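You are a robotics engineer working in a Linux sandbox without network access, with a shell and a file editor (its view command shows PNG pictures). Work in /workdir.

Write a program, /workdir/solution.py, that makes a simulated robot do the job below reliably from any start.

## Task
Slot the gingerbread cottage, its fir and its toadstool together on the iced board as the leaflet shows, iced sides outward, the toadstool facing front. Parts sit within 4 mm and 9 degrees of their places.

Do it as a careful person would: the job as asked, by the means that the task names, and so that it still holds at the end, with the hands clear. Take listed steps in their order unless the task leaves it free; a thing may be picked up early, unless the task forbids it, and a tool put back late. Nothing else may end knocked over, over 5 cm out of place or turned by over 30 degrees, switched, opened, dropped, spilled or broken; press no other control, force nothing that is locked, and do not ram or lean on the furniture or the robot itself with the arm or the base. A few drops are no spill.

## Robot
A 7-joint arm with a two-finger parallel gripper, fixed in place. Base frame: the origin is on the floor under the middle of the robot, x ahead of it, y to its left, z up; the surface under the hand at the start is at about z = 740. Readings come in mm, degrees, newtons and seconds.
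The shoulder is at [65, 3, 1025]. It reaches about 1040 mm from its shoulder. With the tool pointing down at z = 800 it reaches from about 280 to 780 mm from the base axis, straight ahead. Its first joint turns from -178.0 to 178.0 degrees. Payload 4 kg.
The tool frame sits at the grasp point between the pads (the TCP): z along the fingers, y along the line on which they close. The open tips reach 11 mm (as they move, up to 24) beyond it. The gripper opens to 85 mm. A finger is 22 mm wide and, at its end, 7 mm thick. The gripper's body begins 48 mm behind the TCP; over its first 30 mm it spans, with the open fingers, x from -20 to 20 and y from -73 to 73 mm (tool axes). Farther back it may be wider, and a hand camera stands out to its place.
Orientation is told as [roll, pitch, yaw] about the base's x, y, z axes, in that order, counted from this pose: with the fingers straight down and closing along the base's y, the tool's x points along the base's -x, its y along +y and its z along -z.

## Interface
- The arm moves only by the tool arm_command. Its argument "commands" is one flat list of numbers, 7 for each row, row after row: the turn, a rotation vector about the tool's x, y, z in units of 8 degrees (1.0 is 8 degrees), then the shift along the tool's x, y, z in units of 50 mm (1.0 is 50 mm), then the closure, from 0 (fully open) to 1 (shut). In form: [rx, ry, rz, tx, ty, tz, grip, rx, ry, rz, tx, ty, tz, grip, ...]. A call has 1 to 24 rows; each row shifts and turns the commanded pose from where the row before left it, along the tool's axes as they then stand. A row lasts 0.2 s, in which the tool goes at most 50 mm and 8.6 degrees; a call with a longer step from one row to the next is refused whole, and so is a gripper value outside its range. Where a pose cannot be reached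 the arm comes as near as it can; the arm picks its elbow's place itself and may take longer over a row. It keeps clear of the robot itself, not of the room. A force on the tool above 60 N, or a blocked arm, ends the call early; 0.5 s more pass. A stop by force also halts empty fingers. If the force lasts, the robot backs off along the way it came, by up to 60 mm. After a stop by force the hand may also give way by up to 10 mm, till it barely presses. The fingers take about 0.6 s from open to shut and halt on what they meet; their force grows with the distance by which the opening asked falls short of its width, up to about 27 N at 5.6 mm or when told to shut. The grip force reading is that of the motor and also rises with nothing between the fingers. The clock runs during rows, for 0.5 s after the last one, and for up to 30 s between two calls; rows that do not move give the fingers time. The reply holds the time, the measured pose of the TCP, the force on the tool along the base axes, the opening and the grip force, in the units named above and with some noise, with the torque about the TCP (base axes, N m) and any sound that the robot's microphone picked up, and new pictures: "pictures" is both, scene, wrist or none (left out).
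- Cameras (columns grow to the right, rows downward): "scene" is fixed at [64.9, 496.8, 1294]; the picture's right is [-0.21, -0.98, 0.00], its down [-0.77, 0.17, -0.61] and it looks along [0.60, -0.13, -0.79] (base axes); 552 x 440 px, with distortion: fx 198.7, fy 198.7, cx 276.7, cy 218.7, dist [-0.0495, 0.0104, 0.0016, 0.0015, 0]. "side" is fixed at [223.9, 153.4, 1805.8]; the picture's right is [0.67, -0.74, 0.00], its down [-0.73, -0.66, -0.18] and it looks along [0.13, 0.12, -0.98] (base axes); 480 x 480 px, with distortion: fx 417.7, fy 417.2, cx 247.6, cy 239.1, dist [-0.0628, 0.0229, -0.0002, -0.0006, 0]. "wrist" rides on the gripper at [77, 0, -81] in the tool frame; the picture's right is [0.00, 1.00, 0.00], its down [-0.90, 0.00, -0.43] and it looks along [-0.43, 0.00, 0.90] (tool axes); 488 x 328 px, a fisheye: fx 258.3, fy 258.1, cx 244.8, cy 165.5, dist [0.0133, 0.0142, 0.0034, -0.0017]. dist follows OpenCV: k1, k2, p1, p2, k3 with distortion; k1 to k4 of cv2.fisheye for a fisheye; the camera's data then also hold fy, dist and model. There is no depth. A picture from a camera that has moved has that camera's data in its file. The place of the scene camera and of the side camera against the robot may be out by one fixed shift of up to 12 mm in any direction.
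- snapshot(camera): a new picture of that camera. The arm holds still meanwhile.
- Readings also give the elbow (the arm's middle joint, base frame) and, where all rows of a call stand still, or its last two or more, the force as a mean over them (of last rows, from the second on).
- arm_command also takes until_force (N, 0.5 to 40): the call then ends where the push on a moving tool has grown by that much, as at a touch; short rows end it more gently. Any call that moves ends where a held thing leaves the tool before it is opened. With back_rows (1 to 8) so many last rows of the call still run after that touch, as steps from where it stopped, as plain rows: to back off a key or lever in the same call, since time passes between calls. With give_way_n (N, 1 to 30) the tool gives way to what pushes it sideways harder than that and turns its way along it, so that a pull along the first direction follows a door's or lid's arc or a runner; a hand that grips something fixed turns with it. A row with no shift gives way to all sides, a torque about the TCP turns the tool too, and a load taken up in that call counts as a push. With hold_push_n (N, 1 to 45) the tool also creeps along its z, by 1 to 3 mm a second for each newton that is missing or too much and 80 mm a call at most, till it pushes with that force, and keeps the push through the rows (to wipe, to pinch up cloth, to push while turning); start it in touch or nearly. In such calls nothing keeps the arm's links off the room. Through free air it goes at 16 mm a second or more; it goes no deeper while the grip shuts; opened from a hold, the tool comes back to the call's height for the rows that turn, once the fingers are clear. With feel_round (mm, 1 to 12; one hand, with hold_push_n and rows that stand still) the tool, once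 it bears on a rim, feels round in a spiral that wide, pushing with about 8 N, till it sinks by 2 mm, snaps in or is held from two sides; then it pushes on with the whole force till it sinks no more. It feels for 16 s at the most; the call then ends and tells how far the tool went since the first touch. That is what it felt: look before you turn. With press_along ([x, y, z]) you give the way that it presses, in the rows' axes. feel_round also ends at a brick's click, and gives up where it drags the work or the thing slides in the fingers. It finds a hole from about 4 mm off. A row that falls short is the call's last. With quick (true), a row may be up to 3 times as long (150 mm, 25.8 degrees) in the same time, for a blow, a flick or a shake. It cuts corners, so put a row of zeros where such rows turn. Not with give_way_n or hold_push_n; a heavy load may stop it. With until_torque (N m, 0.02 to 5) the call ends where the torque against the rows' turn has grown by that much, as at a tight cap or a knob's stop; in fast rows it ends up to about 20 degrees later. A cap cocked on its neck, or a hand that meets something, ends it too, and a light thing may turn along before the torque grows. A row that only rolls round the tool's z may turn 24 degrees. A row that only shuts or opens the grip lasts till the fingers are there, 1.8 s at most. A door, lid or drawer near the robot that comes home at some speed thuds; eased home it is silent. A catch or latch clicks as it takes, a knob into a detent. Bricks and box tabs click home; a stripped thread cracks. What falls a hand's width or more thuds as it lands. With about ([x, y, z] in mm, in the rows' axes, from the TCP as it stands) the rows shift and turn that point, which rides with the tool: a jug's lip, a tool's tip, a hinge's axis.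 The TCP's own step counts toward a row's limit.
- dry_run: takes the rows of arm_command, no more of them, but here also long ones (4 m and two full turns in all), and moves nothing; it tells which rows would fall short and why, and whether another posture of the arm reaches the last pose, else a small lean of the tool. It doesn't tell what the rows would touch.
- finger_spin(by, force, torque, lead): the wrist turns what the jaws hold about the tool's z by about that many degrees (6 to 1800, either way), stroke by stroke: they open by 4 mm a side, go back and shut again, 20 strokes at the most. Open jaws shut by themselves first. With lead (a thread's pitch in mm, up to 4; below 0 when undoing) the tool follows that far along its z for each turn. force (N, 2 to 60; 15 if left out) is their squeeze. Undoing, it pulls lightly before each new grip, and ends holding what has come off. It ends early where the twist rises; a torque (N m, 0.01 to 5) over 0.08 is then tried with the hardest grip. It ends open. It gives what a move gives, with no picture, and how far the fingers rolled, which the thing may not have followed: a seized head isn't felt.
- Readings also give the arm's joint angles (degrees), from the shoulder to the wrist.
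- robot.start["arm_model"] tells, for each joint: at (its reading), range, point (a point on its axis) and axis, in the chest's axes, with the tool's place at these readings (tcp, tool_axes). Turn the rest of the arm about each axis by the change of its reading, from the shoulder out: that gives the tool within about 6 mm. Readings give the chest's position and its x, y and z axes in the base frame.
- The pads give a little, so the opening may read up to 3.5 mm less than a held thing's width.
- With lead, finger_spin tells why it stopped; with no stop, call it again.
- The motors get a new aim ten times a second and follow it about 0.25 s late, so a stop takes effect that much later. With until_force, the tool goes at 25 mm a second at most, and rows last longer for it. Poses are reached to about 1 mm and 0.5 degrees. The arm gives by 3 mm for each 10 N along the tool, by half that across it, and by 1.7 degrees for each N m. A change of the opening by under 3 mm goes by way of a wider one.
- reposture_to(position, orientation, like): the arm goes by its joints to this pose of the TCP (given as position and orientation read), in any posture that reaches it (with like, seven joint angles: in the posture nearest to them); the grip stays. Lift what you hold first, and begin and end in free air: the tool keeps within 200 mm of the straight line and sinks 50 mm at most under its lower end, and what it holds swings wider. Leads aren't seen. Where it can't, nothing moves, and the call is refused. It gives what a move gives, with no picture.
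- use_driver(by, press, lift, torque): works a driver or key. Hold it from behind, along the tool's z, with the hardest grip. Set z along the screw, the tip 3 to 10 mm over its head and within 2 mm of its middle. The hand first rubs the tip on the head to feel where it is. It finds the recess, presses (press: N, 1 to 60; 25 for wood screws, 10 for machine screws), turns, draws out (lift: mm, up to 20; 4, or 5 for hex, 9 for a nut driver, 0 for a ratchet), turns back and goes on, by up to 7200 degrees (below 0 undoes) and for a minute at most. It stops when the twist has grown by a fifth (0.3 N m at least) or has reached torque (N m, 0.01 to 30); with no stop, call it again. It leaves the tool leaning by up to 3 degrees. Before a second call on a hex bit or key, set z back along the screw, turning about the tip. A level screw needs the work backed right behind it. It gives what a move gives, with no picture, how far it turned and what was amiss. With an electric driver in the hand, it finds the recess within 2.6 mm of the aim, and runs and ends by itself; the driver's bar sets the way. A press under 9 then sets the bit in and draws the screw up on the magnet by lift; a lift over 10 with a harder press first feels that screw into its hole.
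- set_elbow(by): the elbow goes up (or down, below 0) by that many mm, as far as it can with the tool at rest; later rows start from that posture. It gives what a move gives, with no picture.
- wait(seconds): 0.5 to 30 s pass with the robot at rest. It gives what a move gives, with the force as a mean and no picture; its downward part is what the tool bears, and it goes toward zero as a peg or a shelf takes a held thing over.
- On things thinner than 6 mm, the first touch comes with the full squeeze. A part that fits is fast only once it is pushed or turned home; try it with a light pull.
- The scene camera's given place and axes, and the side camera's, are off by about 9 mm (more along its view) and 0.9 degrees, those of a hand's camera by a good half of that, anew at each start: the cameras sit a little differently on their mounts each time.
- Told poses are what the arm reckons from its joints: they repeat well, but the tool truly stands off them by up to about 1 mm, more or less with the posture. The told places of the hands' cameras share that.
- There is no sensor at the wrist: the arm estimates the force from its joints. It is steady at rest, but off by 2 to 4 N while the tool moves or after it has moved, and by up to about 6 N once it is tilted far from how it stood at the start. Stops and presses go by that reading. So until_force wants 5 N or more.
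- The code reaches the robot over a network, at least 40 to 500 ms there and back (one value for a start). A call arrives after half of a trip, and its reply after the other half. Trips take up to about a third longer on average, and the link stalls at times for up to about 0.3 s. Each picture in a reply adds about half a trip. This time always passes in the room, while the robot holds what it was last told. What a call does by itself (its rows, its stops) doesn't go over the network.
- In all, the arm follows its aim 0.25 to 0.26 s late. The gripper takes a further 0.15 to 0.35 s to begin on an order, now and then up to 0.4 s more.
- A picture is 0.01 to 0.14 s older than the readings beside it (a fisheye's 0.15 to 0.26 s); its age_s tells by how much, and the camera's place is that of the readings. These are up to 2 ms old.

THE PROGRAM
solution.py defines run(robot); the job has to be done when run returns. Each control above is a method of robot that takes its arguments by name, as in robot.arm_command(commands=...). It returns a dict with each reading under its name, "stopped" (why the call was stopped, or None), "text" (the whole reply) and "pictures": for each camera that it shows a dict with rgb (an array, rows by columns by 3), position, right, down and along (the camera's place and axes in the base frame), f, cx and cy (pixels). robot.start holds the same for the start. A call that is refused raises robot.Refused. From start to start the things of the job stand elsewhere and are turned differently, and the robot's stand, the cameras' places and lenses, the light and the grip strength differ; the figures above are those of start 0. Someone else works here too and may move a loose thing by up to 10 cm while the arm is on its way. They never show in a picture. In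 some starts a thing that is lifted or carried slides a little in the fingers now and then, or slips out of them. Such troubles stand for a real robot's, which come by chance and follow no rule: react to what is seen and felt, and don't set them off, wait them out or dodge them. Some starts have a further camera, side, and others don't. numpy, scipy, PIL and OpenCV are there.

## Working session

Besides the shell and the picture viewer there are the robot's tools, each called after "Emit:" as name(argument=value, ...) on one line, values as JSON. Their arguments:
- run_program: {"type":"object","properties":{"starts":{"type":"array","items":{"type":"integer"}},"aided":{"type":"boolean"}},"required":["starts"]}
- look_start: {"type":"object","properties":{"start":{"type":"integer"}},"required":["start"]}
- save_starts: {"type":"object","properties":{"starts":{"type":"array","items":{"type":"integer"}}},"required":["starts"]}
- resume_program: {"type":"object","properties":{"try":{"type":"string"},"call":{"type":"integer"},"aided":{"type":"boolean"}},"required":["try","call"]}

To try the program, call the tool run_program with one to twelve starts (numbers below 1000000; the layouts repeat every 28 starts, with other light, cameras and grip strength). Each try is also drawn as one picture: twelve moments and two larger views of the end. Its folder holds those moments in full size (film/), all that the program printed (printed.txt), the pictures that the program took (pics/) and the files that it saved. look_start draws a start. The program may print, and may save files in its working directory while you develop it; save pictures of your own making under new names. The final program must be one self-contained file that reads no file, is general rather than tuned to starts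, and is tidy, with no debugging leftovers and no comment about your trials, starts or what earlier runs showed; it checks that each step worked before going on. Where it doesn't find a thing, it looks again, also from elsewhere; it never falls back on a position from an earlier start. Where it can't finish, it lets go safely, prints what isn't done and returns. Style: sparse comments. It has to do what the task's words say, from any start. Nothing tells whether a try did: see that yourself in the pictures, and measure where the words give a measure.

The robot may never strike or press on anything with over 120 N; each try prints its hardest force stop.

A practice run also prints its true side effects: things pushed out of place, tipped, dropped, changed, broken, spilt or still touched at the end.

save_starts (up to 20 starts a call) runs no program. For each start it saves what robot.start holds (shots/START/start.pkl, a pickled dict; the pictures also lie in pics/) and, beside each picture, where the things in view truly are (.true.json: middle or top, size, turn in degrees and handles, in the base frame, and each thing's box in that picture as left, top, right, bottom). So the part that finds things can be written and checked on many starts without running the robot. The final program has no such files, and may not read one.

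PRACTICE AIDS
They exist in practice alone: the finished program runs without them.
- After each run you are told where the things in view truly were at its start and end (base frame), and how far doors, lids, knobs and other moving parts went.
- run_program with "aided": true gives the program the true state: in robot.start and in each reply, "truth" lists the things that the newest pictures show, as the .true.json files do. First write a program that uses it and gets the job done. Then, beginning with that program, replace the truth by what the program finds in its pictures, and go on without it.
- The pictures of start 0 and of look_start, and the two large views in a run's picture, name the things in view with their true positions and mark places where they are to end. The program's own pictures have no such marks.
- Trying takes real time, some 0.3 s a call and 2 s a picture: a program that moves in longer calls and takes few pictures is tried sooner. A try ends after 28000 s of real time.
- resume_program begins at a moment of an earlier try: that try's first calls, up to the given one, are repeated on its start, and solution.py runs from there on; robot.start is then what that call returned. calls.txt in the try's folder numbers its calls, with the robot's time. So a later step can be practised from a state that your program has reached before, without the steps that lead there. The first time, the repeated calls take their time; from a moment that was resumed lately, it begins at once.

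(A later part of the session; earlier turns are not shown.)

View /tmp/m.png

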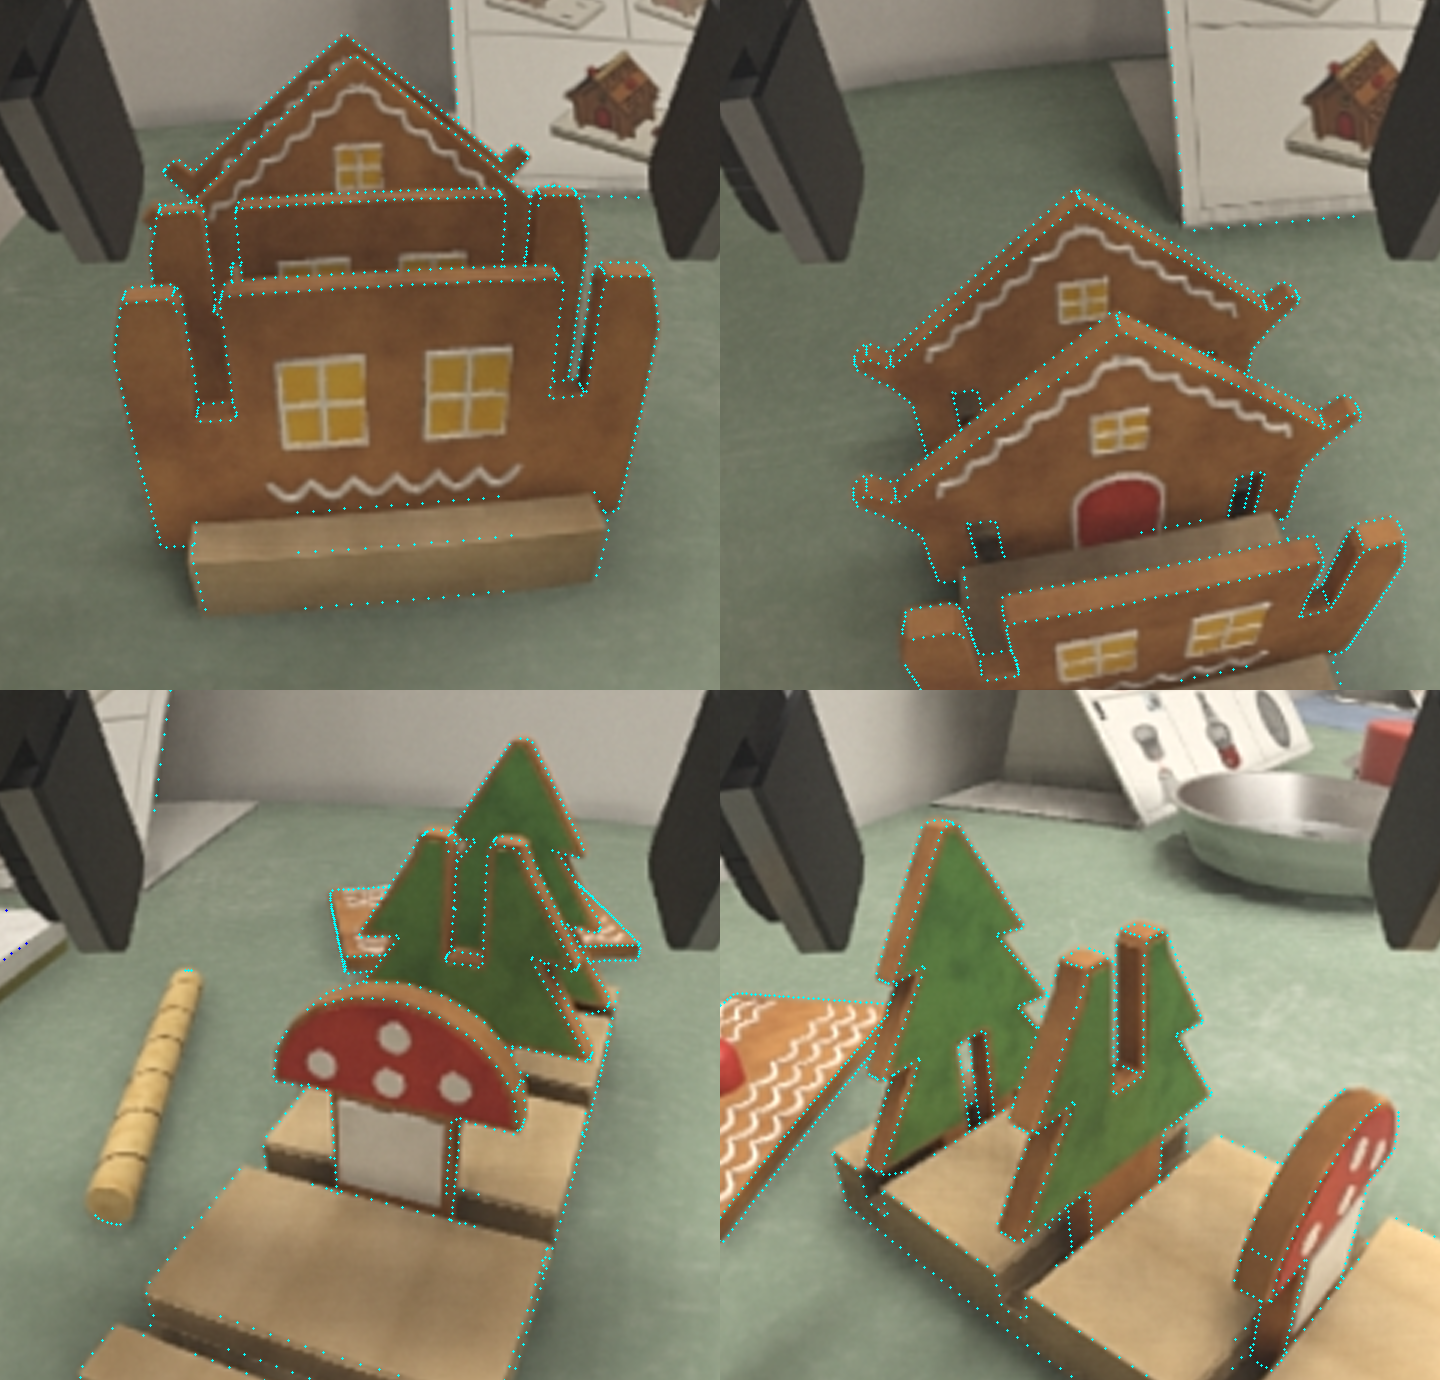

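```bash
cd /workdir && ls -R . | grep -v png | head -80
```

```text
.:
dev
pics
runs
shots
solution.py
src
start0
survey.py
survey2.py

./dev:
base0.py
cal0.py
cal6.npy
cal6f.npy
collect.py
exp_head.py
lib.py
mont.py
r1.py
r2.py
showlog.py
t1.py
t2.py
t3.py
vis0.py
wrap.py

./pics:

./runs:
003_start1
004_start6
005_start6
006_start6
007_start6
008_start6
009_start6
010_start6
011_start29
011_start35
011_start36
011_start40
011_start43
011_start47
011_start49
011_start53

./runs/003_start1:
pics

./runs/003_start1/pics:
000_scene.json
000_side.json
000_wrist.json

./runs/004_start6:
calls.txt
film
pics
printed.txt
solution.py

./runs/004_start6/film:

./runs/004_start6/pics:
000_scene.json
000_side.json
000_wrist.json
003_wrist.json
006_wrist.json
008_wrist.json
010_wrist.json
013_wrist.json
015_wrist.json
017_wrist.json
020_wrist.json
022_wrist.json
```

```bash
cd /workdir && cat src/p1_geom.py src/p2_arm.py
```

```text
"""Slots the gingerbread cottage, its fir and its toadstool together on the iced board.

Lengths are in mm, angles in degrees, and poses are 4 x 4 matrices in the base frame.
"""
import itertools

import cv2
import numpy as np
from numpy.linalg import inv, norm
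from scipy import ndimage
from scipy.optimize import least_squares
from scipy.spatial.transform import Rotation


class Trouble(Exception):
    """A step did not work out."""


# ---------------------------------------------------------------- poses

def frame(x=0.0, y=0.0, z=0.0, roll=0.0, pitch=0.0, yaw=0.0):
    pose = np.eye(4)
    pose[:3, :3] = Rotation.from_euler("xyz", [roll, pitch, yaw], degrees=True).as_matrix()
    pose[:3, 3] = x, y, z
    return pose


def from_twist(twist):
    pose = np.eye(4)
    pose[:3, :3] = cv2.Rodrigues(np.radians(np.asarray(twist[3:6], float)))[0]
    pose[:3, 3] = twist[:3]
    return pose


def to_twist(pose):
    return np.r_[pose[:3, 3], Rotation.from_matrix(pose[:3, :3]).as_rotvec(degrees=True)]


def apply(pose, points):
    return np.asarray(points, float) @ pose[:3, :3].T + pose[:3, 3]


def raised(pose, by):
    return frame(z=by) @ pose


def unit(vectors):
    return vectors / (norm(vectors, axis=-1, keepdims=True) + 1e-12)


def heading(vector):
    return np.degrees(np.arctan2(vector[1], vector[0]))


def angle(a, b):
    return np.degrees(np.arctan2(norm(np.cross(a, b)), np.dot(a, b)))


def wrap(degrees):
    return (degrees + 180) % 360 - 180


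UP = np.array([0.0, 0.0, 1.0])
DOWN = frame(pitch=180)
UPRIGHT = frame(roll=90)


# ---------------------------------------------------------------- arm

class Arm:
    """Moves the tool to absolute poses and keeps track of the commanded pose."""

    def __init__(self, robot):
        self.robot = robot
        self.state = robot.start
        self.aim = self.pose
        self.opening = 85.0
        self.heard = []
        model = robot.start["arm_model"]
        points = np.array(model["point"])
        self.shoulder = np.array(robot.start["chest position"]) + [*points[0, :2], points[1, 2]]
        self.upper = norm(points[3] - points[1])
        self.fore = norm(points[5] - points[3])
        self.hand = norm(model["tcp"] - points[5])
        self.reach = self.upper + self.fore - 6

    @property
    def pose(self):
        return frame(*self.state["position"], *self.state["orientation"]) @ DOWN

    @property
    def width(self):
        return self.state["gripper_width"]

    def wrist(self, pose):
        return pose[:3, 3] - self.hand * pose[:3, 2] - self.shoulder

    def posture(self, pose):
        """Shoulder-to-wrist span, wrist bend and hand twist with the elbow up."""
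        wrist = self.wrist(pose)
        span = norm(wrist)
        cosine = (self.fore ** 2 + span ** 2 - self.upper ** 2) / (2 * self.fore * span)
        rise = np.arcsin(wrist[2] / span) - np.arccos(np.clip(cosine, -1, 1))
        forearm = pose[:3, :3].T @ np.r_[np.cos(rise) * unit(wrist[:2]), np.sin(rise)]
        return span, angle(forearm, UP), heading(forearm)

    def strain(self, pose):
        """Near 0 for an easy pose, over 100 for one beyond the joints."""
        span, bend, twist = self.posture(pose)
        twist = max(abs(twist), abs(self.polar(pose)[3]))
        beyond = np.maximum([span - self.reach, 256 - span, bend - 112, twist - 165], 0)
        near = np.maximum([(span - 700) / 30, (300 - span) / 30, (20 - bend) / 8, (twist - 110) / 30], 0)
        return 100 * beyond.any() + 5 * beyond.sum() + near @ near

    def polar(self, pose):
        offset = pose[:3, 3] - self.shoulder
        tilt = unit(np.cross(-UP, pose[:3, 2])) * angle(-UP, pose[:3, 2])
        level = from_twist(np.r_[0, 0, 0, -tilt]) @ pose
        bearing = heading(offset)
        tilt = frame(yaw=-bearing)[:3, :3] @ tilt
        return np.r_[bearing, norm(offset[:2]), pose[2, 3], wrap(heading(level[:3, 0]) - bearing), tilt[:2]]

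    def from_polar(self, bearing, radius, z, twist, tilt_x=0.0, tilt_y=0.0):
        return (frame(*self.shoulder[:2], yaw=bearing) @ from_twist([radius, 0, z, tilt_x, tilt_y, 0])
                @ frame(yaw=twist + 180) @ DOWN)

    def within_reach(self, pose):
        wrist = self.wrist(pose)
        radius = norm(wrist[:2])
        least, most = np.sqrt(np.maximum(np.array([256, self.reach]) ** 2 - wrist[2] ** 2, 150 ** 2))
        return frame(*unit(wrist[:2]) * (np.clip(radius, least, most) - radius)) @ pose

    def note(self, reply):
        self.state = reply
        self.heard += [line[6:].strip() for line in reply["text"].splitlines() if line.startswith("heard:")]

    def move(self, *poses, step=45.0, turn=8.0, **options):
        """Goes through the poses in straight lines; False if the arm was stopped on the way."""
        rows, last = [], self.aim
        for pose in poses:
            start, twist = last, to_twist(inv(last) @ pose)
            count = int(max(1, np.ceil(norm(twist[:3]) / step), np.ceil(norm(twist[3:]) / turn)))
            for i in range(1, count + 1):
                following = start @ from_twist(twist * i / count)
                change = to_twist(inv(last) @ following)
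                rows.append(([*change[3:] / 8, *change[:3] / 50, 1 - self.opening / 85], following))
                last = following
        for first in range(0, len(rows), 24):
            batch = rows[first:first + 24]
            self.note(self.robot.arm_command(commands=[float(v) for row, _ in batch for v in row], **options))
            self.aim = batch[-1][1]
            miss = to_twist(inv(self.aim) @ self.pose)
            if (self.state["stopped"] or "now the measured" in self.state["text"]
                    or norm(miss[:3]) > 6 or norm(miss[3:]) > 3):
                self.aim = self.pose
                return False
        return True

    def route(self, goal, height):
        """Up to the height, round the base with the hand's twist unwound, and down."""
        def column(pose):
            rise = max(0.0, height - pose[2, 3])
            return [self.within_reach(raised(pose, z)) for z in np.linspace(0, rise, int(np.ceil(rise / 40)) + 1)]

        up, down = column(self.aim), column(goal)[::-1]
        a, b = self.polar(up[-1]), self.polar(down[0])
        change = b - a
        length = norm([np.radians(change[0]) * max(a[1], b[1]), change[1], change[2]])
        count = int(np.ceil(max(1, length / 42, norm([change[0] + change[3], change[4], change[5]]) / 7.5)))
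        across = [self.within_reach(self.from_polar(*(a + change * i / count))) for i in range(1, count)]
        return up[1:] + across + down[:-1] + [goal]

    def set_opening(self, opening):
        self.opening = float(opening)
        return self.move(self.aim, self.aim)

    def straighten(self, pose):
        """Goes to a pose in free air with the elbow straight up."""
        bearing, _, _, twist = self.polar(pose)[:4]
        orientation = Rotation.from_matrix((pose @ inv(DOWN))[:3, :3]).as_euler("xyz", degrees=True)
        self.note(self.robot.reposture_to(position=pose[:3, 3].tolist(), orientation=orientation.tolist(),
                                          like=[float(bearing), 20, 0, 90, 0, 70, float(twist)]))
        self.aim = self.pose
```

```bash
cd /workdir && cat src/p3_shapes.py src/p4_view.py
```

```text
# ---------------------------------------------------------------- shapes

def mirrored(half):
    half = np.array(half, float)
    return np.vstack([half, half[::-1][half[::-1, 0] > 0] * [-1, 1]])


def rectangle(length, width, x=0.0, y=0.0):
    return mirrored([(length / 2, -width / 2), (length / 2, width / 2)]) + [x, y]


class Plate:
    """An anticlockwise outline in x and y, drawn out along z. Its iced side is +z."""

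    def __init__(self, name, outline, z=(-3.5, 3.5), holes=(), colour="baked"):
        self.name, self.outline, self.holes, self.colour = name, outline, holes, colour
        self.low, self.high = np.r_[outline.min(0), z[0]], np.r_[outline.max(0), z[1]]
        self.middle = (self.low + self.high) / 2
        solid = np.zeros((4 * np.ptp(outline, axis=0)[::-1]).astype(int) + 161, np.uint8)
        cv2.fillPoly(solid, [np.round(4 * (p - self.low[:2]) + 80).astype(np.int32) for p in (outline, *holes)], 1)
        self.field = (ndimage.distance_transform_edt(1 - solid) - ndimage.distance_transform_edt(solid)) / 4
        self.samples = self.sample_edges(max(2.0, norm(self.high - self.low) / 60))

    def sample_edges(self, spacing):
        """Per point: place, direction, and normal and extent of both faces that meet there."""
        rows, depth = [], self.high[2] - self.low[2]
        for polygon in (self.outline, *(hole[::-1] for hole in self.holes)):
            corners = np.c_[polygon, np.zeros(len(polygon))]
            for before, a, b in zip(np.roll(corners, 1, 0), corners, np.roll(corners, -1, 0)):
                out, out_before = unit(np.cross(b - a, UP)), unit(np.cross(a - before, UP))
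                count = max(1, round(norm(b - a) / spacing))
                for t, (z, side) in itertools.product((np.arange(count) + 0.5) / count,
                                                      ((self.high[2], 1), (self.low[2], -1))):
                    rows.append((a + t * (b - a) + z * UP, unit(b - a), out, side * UP, -side * depth * UP, -25 * out))
                if angle(out, out_before) > 18:
                    for t in np.linspace(0.25, 0.75, max(4, round(depth / spacing / 2))):
                        rows.append((a + (self.low[2] + t * depth) * UP, UP, out, out_before, b - a, before - a))
        return np.array(rows).transpose(1, 0, 2)

    def edges(self, eye):
        """Points, directions and outward signs of the edges that stand out as seen from the eye."""
        points, along, first, second, first_extent, second_extent = self.samples
        sight = eye - points
        across = unit(np.cross(along, sight))
        faces = [(normal * sight).sum(1) > 0 for normal in (first, second)]
        extents = [(extent * across).sum(1) / norm(sight, axis=1) for extent in (first_extent, second_extent)]
        outline = faces[0] ^ faces[1]
        crease = faces[0] & faces[1] & (np.minimum(*np.abs(extents)) > 0.011)
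        keep, outward = outline | crease, -np.sign(extents[0] + extents[1]) * outline
        if self.colour == "white":
            keep, outward = second[:, 2] > 0.5, -np.sign(extents[1])
        return points[keep], along[keep], outward[keep]

    def flat_distance(self, points):
        """Distance outside the outline, negative within it."""
        index = np.round(4 * (points[..., :2] - self.low[:2]) + 80).astype(int)
        inner = np.clip(index, 0, np.array(self.field.shape[::-1]) - 1)
        return self.field[inner[..., 1], inner[..., 0]] + norm(index - inner, axis=-1) / 4

    def distance(self, points):
        gaps = np.stack([self.flat_distance(points), abs(points[..., 2] - self.middle[2]) - self.high[2] + self.middle[2]])
        return np.minimum(gaps.max(0), 0) + norm(np.maximum(gaps, 0), axis=0)

    def hides(self, points, eye):
        ray = unit(eye - points) + 1e-9
        ends = (np.stack([self.low + 0.3, self.high - 0.3])[:, None] - points) / ray
        enter, leave = np.maximum(ends.min(0).max(1), 0.5), ends.max(0).min(1)
        hit = enter < leave
        depths = np.linspace(enter[hit], leave[hit], 24)
        hit[hit] = (self.flat_distance(points[hit] + depths[..., None] * ray[hit]) < -0.55).any(0)
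        return hit


class Roll(Plate):
    """A cylinder along x."""

    def edges(self, eye):
        half, radius = self.high[:2]
        axis = np.array([1.0, 0, 0])
        facing = unit(eye * [0, 1, 1])
        side = np.cross(axis, facing)
        rows = [(x * axis + s * radius * side, axis, s) for x in np.linspace(3 - half, half - 3, 30) for s in (-1, 1)]
        for s, a in itertools.product((-1, 1), np.linspace(-0.6, 0.6, 7)):
            rim = facing * (1 if s * eye[0] < half else -1)
            point = s * half * axis + radius * (np.cos(a) * rim + np.sin(a) * side)
            along = np.cos(a) * side - np.sin(a) * rim
            rows.append((point, along, np.sign(s * np.cross(along, eye - point)[0])))
        return [np.array(column) for column in zip(*rows)]


def rack(name, width):
    slots = [(x + dx, y) for x in (75, 25) for dx, y in ((4.1, 20), (4.1, 10), (-4.1, 10), (-4.1, 20))]
    return Plate(name, mirrored([(93, 0), (93, 20), *slots]), (-width / 2, width / 2), colour="wood")


WALL = Plate("wall", mirrored([(60, 0), (60, 58), (55, 70), (45.5, 70), (44.1, 66), (44.1, 40), (35.9, 40),
                               (35.9, 66), (34.5, 70)]))
GABLE = Plate("gable", mirrored([(35.9, 0), (35.9, 31), (44.1, 31), (44.1, 0), (57.5, 0), (57.5, 30), (61, 38),
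                                 (72.3, 51), (66.5, 56), (60, 48.5), (0, 99)]))
SHORT_FIR = Plate("short fir", mirrored([(13, 0), (13, 22), (34, 22), (19, 46), (27, 46), (10, 74), (5.3, 74),
                                         (4.1, 70), (4.1, 44)]), colour="fir")
POINTED_FIR = Plate("pointed fir", mirrored([(4.1, 35), (4.1, 0), (13, 0), (13, 12), (34, 12), (19, 36), (27, 36),
                                             (13, 58), (20, 58), (2, 90)]), colour="fir")
TOADSTOOL = Plate("toadstool", mirrored([(13, 0), (13, 34), *[(26 * np.cos(a), 34 + 24 * np.sin(a))
                                                              for a in np.radians(np.arange(0, 90, 12))]]))
ROOF = Plate("roof panel", rectangle(78, 124))
WAFER = Roll("wafer roll", rectangle(120, 12), (-6, 6), colour="wafer")
BOARD = Plate("board", rectangle(260, 170), (-16, 0), colour="white",
              holes=[rectangle(8.2, 122, -85, 0), rectangle(8.2, 122, -5, 0),
                     rectangle(28, 8.2, 85, 35), rectangle(28, 8.2, 85, -50)])
LEAFLET = Plate("leaflet", rectangle(420, 297, 0, 148.5), (-2, 0), colour="paper")
LONG_RACK, SHORT_RACK = rack("long rack", 100), rack("short rack", 70)


class Thing:
    def __init__(self, shape, pose):
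        self.shape, self.pose = shape, pose

    @property
    def middle(self):
        return apply(self.pose, self.shape.middle)

    def hides(self, points, eye):
        back = inv(self.pose)
        return self.shape.hides(apply(back, points), apply(back, eye))

    def distance(self, points):
        return self.shape.distance(apply(inv(self.pose), points))


# ---------------------------------------------------------------- pictures

def fingertip(opening):
    """How far the tips reach beyond the grasp point."""
    return np.sqrt(57.15 ** 2 - (opening / 2 - 4.9) ** 2) - 32.7


def finger_blocks(opening):
    """Corners of convex blocks round the fingers and their links, in the tool frame."""
    y, z = opening / 2, fingertip(opening)
    blocks = [[(11, y, z), (11, y + 7, z), (11, y, z - 38), (11, y + 9, z - 38)],
              [(8, y + 7, z - 1), (9, y + 13, z - 4), (9, y + 15, z - 38), (9, y + 7, z - 38)],
              [(14, y + 2, z - 38), (14, y + 15, z - 34), (15, y + 31, z - 45), (15, y + 33, z - 56), (14, y + 2, z - 56)],
              [(19, y + 1, z - 43), (19, y + 8, z - 38), (19, y + 15, z - 43), (19, 21, -75), (19, 5, -75)],
              [(12, y + 20, z - 50), (12, y + 33, z - 50), (12, 68, -70), (12, 68, -90), (12, 5, -90)],
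              [(25, 0, -66), (25, 40, -66), (38, 40, -95), (38, 0, -95)]]
    return [np.array([(sx * bx, sy * by, bz) for bx, by, bz in block for sx in (-1, 1)])
            for block in blocks for sy in (-1, 1)]


def sample(image, pixels, border=0.0, how=cv2.INTER_LINEAR):
    flat = pixels.reshape(-1, 2).astype(np.float32)
    padded = np.zeros((len(flat) // 1024 + 1, 1024, 2), np.float32)
    padded.reshape(-1, 2)[:len(flat)] = flat
    values = cv2.remap(image, padded, None, how, borderValue=border)
    return values.reshape(-1, *image.shape[2:])[:len(flat)].reshape(*pixels.shape[:-1], *image.shape[2:])


class View:
    """A picture of the wrist camera. The twist `mount` corrects the camera's told place."""

    def __init__(self, picture, tool, opening, mount):
        self.rgb, self.tool, self.opening, self.mount = picture["rgb"], tool, opening, mount
        self.told = frame(*picture["position"])
        self.told[:3, :3] = Rotation.from_matrix(np.c_[picture["right"], picture["down"], picture["along"]]).as_matrix()
        self.focal = np.array([picture["f"], picture["fy"]])
        self.centre = np.array([picture["cx"], picture["cy"]])
        self.lens = np.r_[picture["dist"][::-1], 1]
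        self.mask_fingers()

    @property
    def pose(self):
        return self.told @ from_twist(self.mount)

    def mask_fingers(self):
        hidden = np.zeros(self.rgb.shape[:2], np.uint8)
        for block in finger_blocks(self.opening):
            pixels = self.project(apply(self.tool, np.linspace(block[:, None], block, 4).reshape(-1, 3)))
            cv2.fillConvexPoly(hidden, cv2.convexHull(np.round(pixels).astype(np.int32)), 1)
        margin = 7 if self.mount.any() else 31
        self.clear = 1 - cv2.dilate(hidden, np.ones((margin, margin), np.uint8))
        self.clear[:2] = self.clear[-2:] = self.clear[:, :2] = self.clear[:, -2:] = 0

    def project(self, points):
        local = apply(inv(self.pose), points)
        radius = norm(local[..., :2], axis=-1) + 1e-9
        theta = np.arctan2(radius, local[..., 2])
        scale = theta * np.polyval(self.lens, np.minimum(theta, 1.4) ** 2) / radius
        return local[..., :2] * scale[..., None] * self.focal + self.centre

    def shows(self, pixels):
        return sample(self.clear, pixels, how=cv2.INTER_NEAREST) > 0


# ---------------------------------------------------------------- fitting edges

class Edges:
    """A thing's visible edges in one view, with the picture's contrast across them."""
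    STEP = 0.5

    def __init__(self, thing, view, others, reach):
        self.view, eye = view, view.pose[:3, 3]
        local, along, outward = thing.shape.edges(apply(inv(thing.pose), eye))
        points = apply(thing.pose, local)
        pixels = view.project(points)
        tangent = view.project(apply(thing.pose, local + 0.5 * along)) - pixels
        keep = view.shows(pixels) & (norm(tangent, axis=1) * norm(points - eye, axis=1) > 0.17 * view.focal[0])
        for other in [thing] + [o for o in others if o is not thing]:
            keep[keep] = ~other.hides(points[keep], eye)
        self.local, self.pixels, self.outward, tangent = local[keep], pixels[keep], outward[keep], unit(tangent[keep])
        self.normal = tangent[:, ::-1] * [-1, 1]
        count = int(reach / self.STEP) + 3
        self.offsets = self.STEP * np.arange(-count, count + 1)
        line = self.pixels[:, None] + self.offsets[:, None] * self.normal[:, None]
        image = view.rgb.astype(np.float32)
        colours = sum(sample(image, line + t * tangent[:, None], how=cv2.INTER_CUBIC) for t in (-1, 0, 1)) / 3
        slope = ndimage.gaussian_filter1d(colours, 1.0, axis=1, order=1, mode="nearest") / self.STEP
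        if thing.shape.colour == "white":
            self.contrast = np.maximum(-slope[..., 2] * self.outward[:, None], 0)
        else:
            self.contrast = np.sqrt(slope.mean(2) ** 2 + 3 * slope.var(2))
        self.contrast *= view.shows(line)

    def shift(self, pose):
        """How far the edges lie across themselves, in pixels, with the thing at this pose."""
        return ((self.view.project(apply(pose, self.local)) - self.pixels) * self.normal).sum(1)

    def peaks(self, expected, spread):
        """Offset and weight of the likeliest edge of the picture near each expected offset."""
        left, mid, right = self.contrast[:, :-2], self.contrast[:, 1:-1], self.contrast[:, 2:]
        near = np.exp(-0.5 * ((self.offsets[1:-1] - expected[:, None]) / spread) ** 2)
        merit = (mid >= left) * (mid > right) * (left * right > 0) * mid * near
        pick = np.arange(len(merit)), merit.argmax(1)
        left, mid, right = left[pick], mid[pick], right[pick]
        offset = np.clip((right - left) / (4 * mid - 2 * left - 2 * right + 1e-6), -0.5, 0.5)
        return self.offsets[1:-1][pick[1]] + self.STEP * offset, (merit[pick] > 0.5) * mid ** 2 / (mid ** 2 + 36)


def moved(pose, twist, pivot):
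    return pose @ pivot @ from_twist(twist) @ inv(pivot)


def snap_to_edges(thing, views, others, spread, pivot):
    """Tries many poses within the spread and takes the one with most contrast along the edges."""
    size = norm(thing.shape.high - thing.shape.low) / 2
    nearest = min(norm(thing.middle - view.pose[:3, 3]) for view in views)
    reach = min(45, (norm(spread[:3]) + np.radians(norm(spread[3:])) * size) * views[0].focal[0] / nearest)
    edges = [Edges(thing, view, others, reach) for view in views]
    rates = np.vstack([np.stack([e.shift(moved(thing.pose, 0.1 * d, pivot)) * 10 for d in np.diag(spread)], 1)
                       for e in edges]) / Edges.STEP
    if len(rates) < 8:
        return
    skip = len(rates) // 500 + 1
    rates, contrast = rates[::skip], np.vstack([e.contrast for e in edges])[::skip]
    contrast = contrast / (contrast + 12)
    contrast -= ndimage.gaussian_filter1d(contrast, 8, axis=1)
    rows, centre = np.arange(len(rates)), contrast.shape[1] // 2
    random = np.random.default_rng(0)
    trials = np.vstack([np.zeros(6), random.uniform(-1, 1, (3000, 6))])
    for blur, jitter in ((2.5, 0.12), (1.5, 0.05), (0.7, 0.02), (0.3, 0)):
        index = np.clip(np.round(trials @ rates.T).astype(int) + centre, 0, 2 * centre)
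        merit = ndimage.gaussian_filter1d(contrast, blur, axis=1)[rows, index].mean(1)
        best = trials[np.argsort(0.004 * (trials ** 2) @ (spread > 0) - merit)[:20]]
        trials = np.vstack([best, np.repeat(best, 30, 0) + random.normal(0, jitter, (600, 6))])
    thing.pose = moved(thing.pose, best[0] * spread, pivot)


def fit(thing, views, others, spread, pivot=None, search=True):
    """Moves the thing onto its edges in the views, by a twist of about `spread` round the pivot.

    Returns the share of its visible edges that the pictures bear out.
    """
    spread = np.array(spread, float)
    pivot = np.eye(4) if pivot is None else pivot
    start = thing.pose
    if search:
        snap_to_edges(thing, views, others, spread, pivot)
    edges = [e for e in (Edges(thing, view, others, 6) for view in views) if len(e.local)]
    if sum(len(e.local) for e in edges) < 12:
        return 0.0
    scale = np.r_[spread, 0.15]
    state = np.r_[to_twist(inv(start @ pivot) @ thing.pose @ pivot), 0] / np.maximum(scale, 1e-6) * (scale > 0)

    def shifts(x):
        pose = moved(start, (x * scale)[:6], pivot)
        return [e.shift(pose) + x[6] * scale[6] * e.outward for e in edges]

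    for tolerance in (2.0, 1.5, 1.0, 0.7, 0.5, 0.5):
        expected = shifts(state)
        found, weight = np.hstack([e.peaks(s, tolerance + 0.5) for e, s in zip(edges, expected)])
        expected = np.concatenate(expected)
        rates = np.stack([np.concatenate(shifts(state + 0.01 * d)) - expected for d in np.eye(7)], 1) * 100
        miss = found - expected
        pull = rates.T * weight / (1 + (miss / tolerance) ** 2) ** 2
        state = state + np.linalg.solve(pull @ rates + np.eye(7), pull @ miss - state)
    thing.pose = moved(start, (state * scale)[:6], pivot)
    return float(np.mean((abs(miss) < 0.9) * np.minimum(1, 2 * weight)))


def calibrate(board, views, others, mount):
    """Finds the camera's true mounting, and the board's pose, from the board's edges."""
    start = board.pose
    state = np.r_[mount, np.zeros(5)]
    scale = np.array([5, 5, 5, 0.6, 0.6, 0.6, 10, 10, 3, 5, 0.2])

    def put(x):
        mount[:] = x[:6]
        board.pose = start @ frame(*x[6:9], yaw=x[9])

    marks = []
    for view in views:
        single = Thing(BOARD, start)
        if fit(single, [view], others, [16, 16, 10, 0.7, 0.7, 4]) > 0.5:
            edges = Edges(single, view, others, 3)
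            marks.append((edges, *edges.peaks(np.zeros(len(edges.local)), 1.0)))

    def misses(x):
        put(x)
        return np.concatenate([(e.shift(board.pose) + x[10] * e.outward - found) * weight
                               for e, found, weight in marks] + [0.3 * x / scale])

    put(least_squares(misses, state, loss="soft_l1", f_scale=0.3, x_scale=scale).x)
    return len(marks)
```

```bash
cd /workdir && cat dev/lib.py dev/wrap.py dev/collect.py dev/mont.py; cat dev/t3.py
```

```text
import glob,json,pickle,os,sys
for f in sorted(glob.glob('/workdir/src/p*.py')): exec(compile(open(f).read(),f,'exec'))
from PIL import Image
np.set_printoptions(suppress=True,precision=2,linewidth=200)
def load(d,mount=None):
    mount=np.zeros(6) if mount is None else mount
    P=json.load(open(d+'/pics.json')); F=sorted(glob.glob(d+'/pics/*_wrist.png'),key=lambda f:int(os.path.basename(f).split('_')[0]))[1:]
    V=[]
    for p,f in zip(P,F):
        j=json.load(open(f[:-3]+'json')); j['rgb']=np.array(Image.open(f).convert('RGB'))
        v=View(j,frame(*p['position'],*p['orientation'])@DOWN,p['width'],mount); v.meta=p; V.append(v)
    return V,mount
NAMES={'iced cottage board':BOARD,'gingerbread wall':WALL,'gingerbread gable':GABLE,'gingerbread roof panel':ROOF,'wafer roll':WAFER,'toadstool biscuit':TOADSTOOL,'short fir biscuit':SHORT_FIR,'pointed fir biscuit':POINTED_FIR,'long biscuit rack':LONG_RACK,'short biscuit rack':SHORT_RACK,'cottage leaflet':LEAFLET}
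def from_truth(T):
    out=[]
    for t in T:
        s=NAMES.get(t['name']); x,y,z=t['centre']; a=t['yaw']
        if s is None: continue
        if s is BOARD: p=frame(x,y,756,yaw=a)
        elif s is ROOF: p=frame(x,y,743.5,yaw=a)
        elif s is WAFER: p=frame(x,y,z,yaw=a)
        elif s is LEAFLET: p=frame(x,y,740,yaw=a)@frame(y=-96,roll=62)
        elif s in (LONG_RACK,SHORT_RACK): p=frame(x,y,740,yaw=a+90)@UPRIGHT
        else: p=frame(x,y,750,yaw=a)@UPRIGHT
        out.append(Thing(s,p))
    return out
def draw(v,things,s=2,mask=True,crop=None,label=''):
    im=cv2.resize(v.rgb,None,fx=s,fy=s,interpolation=cv2.INTER_CUBIC)
    if mask:
        c,_=cv2.findContours(cv2.resize(v.clear,None,fx=s,fy=s,interpolation=cv2.INTER_NEAREST),cv2.RETR_LIST,cv2.CHAIN_APPROX_NONE); cv2.drawContours(im,c,-1,(255,0,255),1)
    for t in things:
        for p in Edges(t,v,things,2).pixels: cv2.circle(im,tuple(np.round((p+.5)*s-.5).astype(int).tolist()),1 if s>=2 else 0,(0,255,255) if t.shape is not BOARD else (0,0,255),-1)
    if crop: im=im[int(crop[1]*s):int(crop[3]*s),int(crop[0]*s):int(crop[2]*s)]
    im=np.ascontiguousarray(im[::-1,::-1]); cv2.putText(im,str(label),(3,12),0,.45,(255,255,0))
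    return im
def save(ims,c=3,f='/tmp/m.png'):
    h=max(i.shape[0] for i in ims);w=max(i.shape[1] for i in ims);c=min(c,len(ims))
    M=np.zeros((h*((len(ims)+c-1)//c),w*c,3),np.uint8)
    for k,i in enumerate(ims): M[k//c*h:k//c*h+i.shape[0],k%c*w:k%c*w+i.shape[1]]=i
    Image.fromarray(M).save(f)


# ---- development wrapper
import sys as _sys, json as _json, time as _time, traceback as _tb
class _Robot:
    def __init__(s, r):
        s._r = r; s.start = r.start; s.Refused = r.Refused; s.n = 0; s.npic = 0; s.truth = {}; s.pics = []; s.last = r.start
        s.f = open('calls.log', 'w')
    def __getattr__(s, name):
        def call(**kw):
            s.n += 1
            r = getattr(s._r, name)(**kw)
            if 'position' in r: s.last = r
            extra = [l for l in r['text'].split('\n') if l.split(':')[0] not in ('time','position','orientation','ft_force','moment','gripper_width','grip_force','joint angles','elbow','chest position','chest axes','taken','mean force','every row is in reach') and 'joints allow' not in l]
            if extra or r['stopped']: print('   !! call', s.n, name, extra, r['stopped'])
            print(s.n, name, len(kw.get('commands', [])) // 7, *[r.get(k) for k in ('time','position','orientation','ft_force','gripper_width','grip_force','joint angles') if k in r], extra or '', file=s.f, flush=True)
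            if 'wrist' in r.get('pictures', {}):
                s.pics.append(dict(call=s.n, width=s.last['gripper_width'], position=s.last['position'], orientation=s.last['orientation'], truth=r.get('truth')))
            return r
        return call
_run = run
def run(robot):
    global _R
    out = _sys.stdout; _sys.stdout = open('out.txt', 'w', buffering=1)
    np.set_printoptions(suppress=True, precision=2, linewidth=200)
    _R = _Robot(robot); t = _time.process_time()
    try: _run(_R)
    except Exception: print(_tb.format_exc()); print('EXC', file=out)
    print('cpu', round(_time.process_time() - t), 'pics', len(_R.pics))
    _json.dump(_R.pics, open('pics.json', 'w')); _sys.stdout = out
CAMERA = frame(77,0,-81,pitch=-25.6)
def run(robot):
    a=Arm(robot); truth={}
    def snap():
        a.note(robot.wait(seconds=.5))
        r=robot.snapshot(camera='wrist')
        for t in r['truth']: truth[(t['name'],tuple(t['centre']))]=t
    def go(T,h=1000):
        if not a.move(*a.route(T,h)): print('stopped',a.strain(T),a.posture(T),a.state['joint angles'])
    a.move(raised(a.aim,max(0,1090-a.aim[2,3])))
    b=a.polar(a.aim)[0]
    a.straighten(a.from_polar(b,400,1090,90))
    for r,tw,bs in ((350,90,(-40,-5,30,65)),(560,-90,(90,60,30,0))):
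        for b in bs: go(a.from_polar(b,r,1090,-tw)@frame(pitch=12)); snap()
    def eye(target,d,yaw,el):
        T=frame(*target,yaw=yaw)@DOWN@frame(pitch=-(90-el))@frame(z=-d)@inv(CAMERA)
        return T
    B=[t for k,t in truth.items() if 'board' in k[0]][-1]; c=np.array(B['centre'])+[0,0,8]; az=heading(c-a.shoulder)
    for tw,el,d in ((100,64,270),(50,80,270),(0,50,280),(-50,80,270),(-100,64,270)):
        go(a.within_reach(eye(c,d,az+180+tw,el)),900 if tw!=100 else 1050); snap()
    for n in ('long biscuit rack','short biscuit rack'):
        L=[t for k,t in truth.items() if n in k[0]]
        if not L: continue
        c=np.array(L[-1]['centre'])+[0,0,45]; az=heading(c-a.shoulder)
        for tw,el,d in ((-125,55,250),(-60,70,230)):
            go(a.within_reach(eye(c,d,az+180+tw,el)),1040); snap()
    _json.dump(list(truth.values()),open('truth.json','w'))
import sys
from PIL import Image,ImageDraw
import argparse
ap=argparse.ArgumentParser(); ap.add_argument('files',nargs='+'); ap.add_argument('-c',type=int,default=3); ap.add_argument('-s',type=float,default=1); ap.add_argument('-r',type=int,default=0); ap.add_argument('-o',default='/tmp/m.png'); ap.add_argument('--crop',default='')
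a=ap.parse_args()
ims=[]
for f in a.files:
    im=Image.open(f).convert('RGB')
    if a.crop: im=im.crop([int(x) for x in a.crop.split(',')])
    if a.r: im=im.rotate(a.r,expand=True)
    im=im.resize((int(im.width*a.s),int(im.height*a.s)),Image.BICUBIC)
    ImageDraw.Draw(im).text((3,3),'/'.join(f.split('/')[-3::2])[:-4],fill='yellow'); ims.append(im)
w=max(i.width for i in ims);h=max(i.height for i in ims)
c=min(a.c,len(ims))
M=Image.new('RGB',(w*c,h*((len(ims)+c-1)//c)))
for i,im in enumerate(ims): M.paste(im,(i%c*w,i//c*h))
M.save(a.o)
from lib import *
pts={'wall':[[0,62,3.5],[0,40,-3.5],[52,30,3.5],[52,30,-3.5],[0,70,0]],'roof panel':[[0,30,3.5],[0,-30,3.5]],'board':[[-45,0,0],[40,0,0],[110,0,0]],'wafer roll':[[x,0,3] for x in range(-40,41,10)],'pointed fir':[[0,50,3.5],[0,50,-3.5]],'short rack':[[-50,20,0],[-86,20,0],[0,20,28]],'long rack':[[-50,20,30],[-50,20,-30],[-86,20,0]],'leaflet':[[180,30,0],[-180,30,0]],'knob':[[0,0,14]],'table':[[0,110,-16],[0,-110,-16],[150,0,-16],[-150,0,-16]]}
for d in sorted(glob.glob('../runs/011*')):
    V,m=load(d,np.load(d+'/mount.npy')); T=from_truth(json.load(open(d+'/truth.json'))); o=[]
    for n,p in pts.items():
        C=[]
        for t in T:
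            if t.shape.name!={'knob':'roof panel','table':'board'}.get(n,n): continue
            P=apply(t.pose,p)
            for v in V:
                px=v.project(P); k=v.shows(px)
                for u in T: k&=~u.hides(P,v.pose[:3,3])|(n=='wafer roll' and u is t)
                C+=list(sample(v.rgb,px)[k])
        if not C: continue
        C=np.log(np.array(C)+4.); o.append('%s %.2f %.2f %d'%(n[:5],*np.median(C[:,:2]-C[:,1:],0),np.exp(np.median(C[:,1]))))
    print(' | '.join(o).replace('0.','.'))
```

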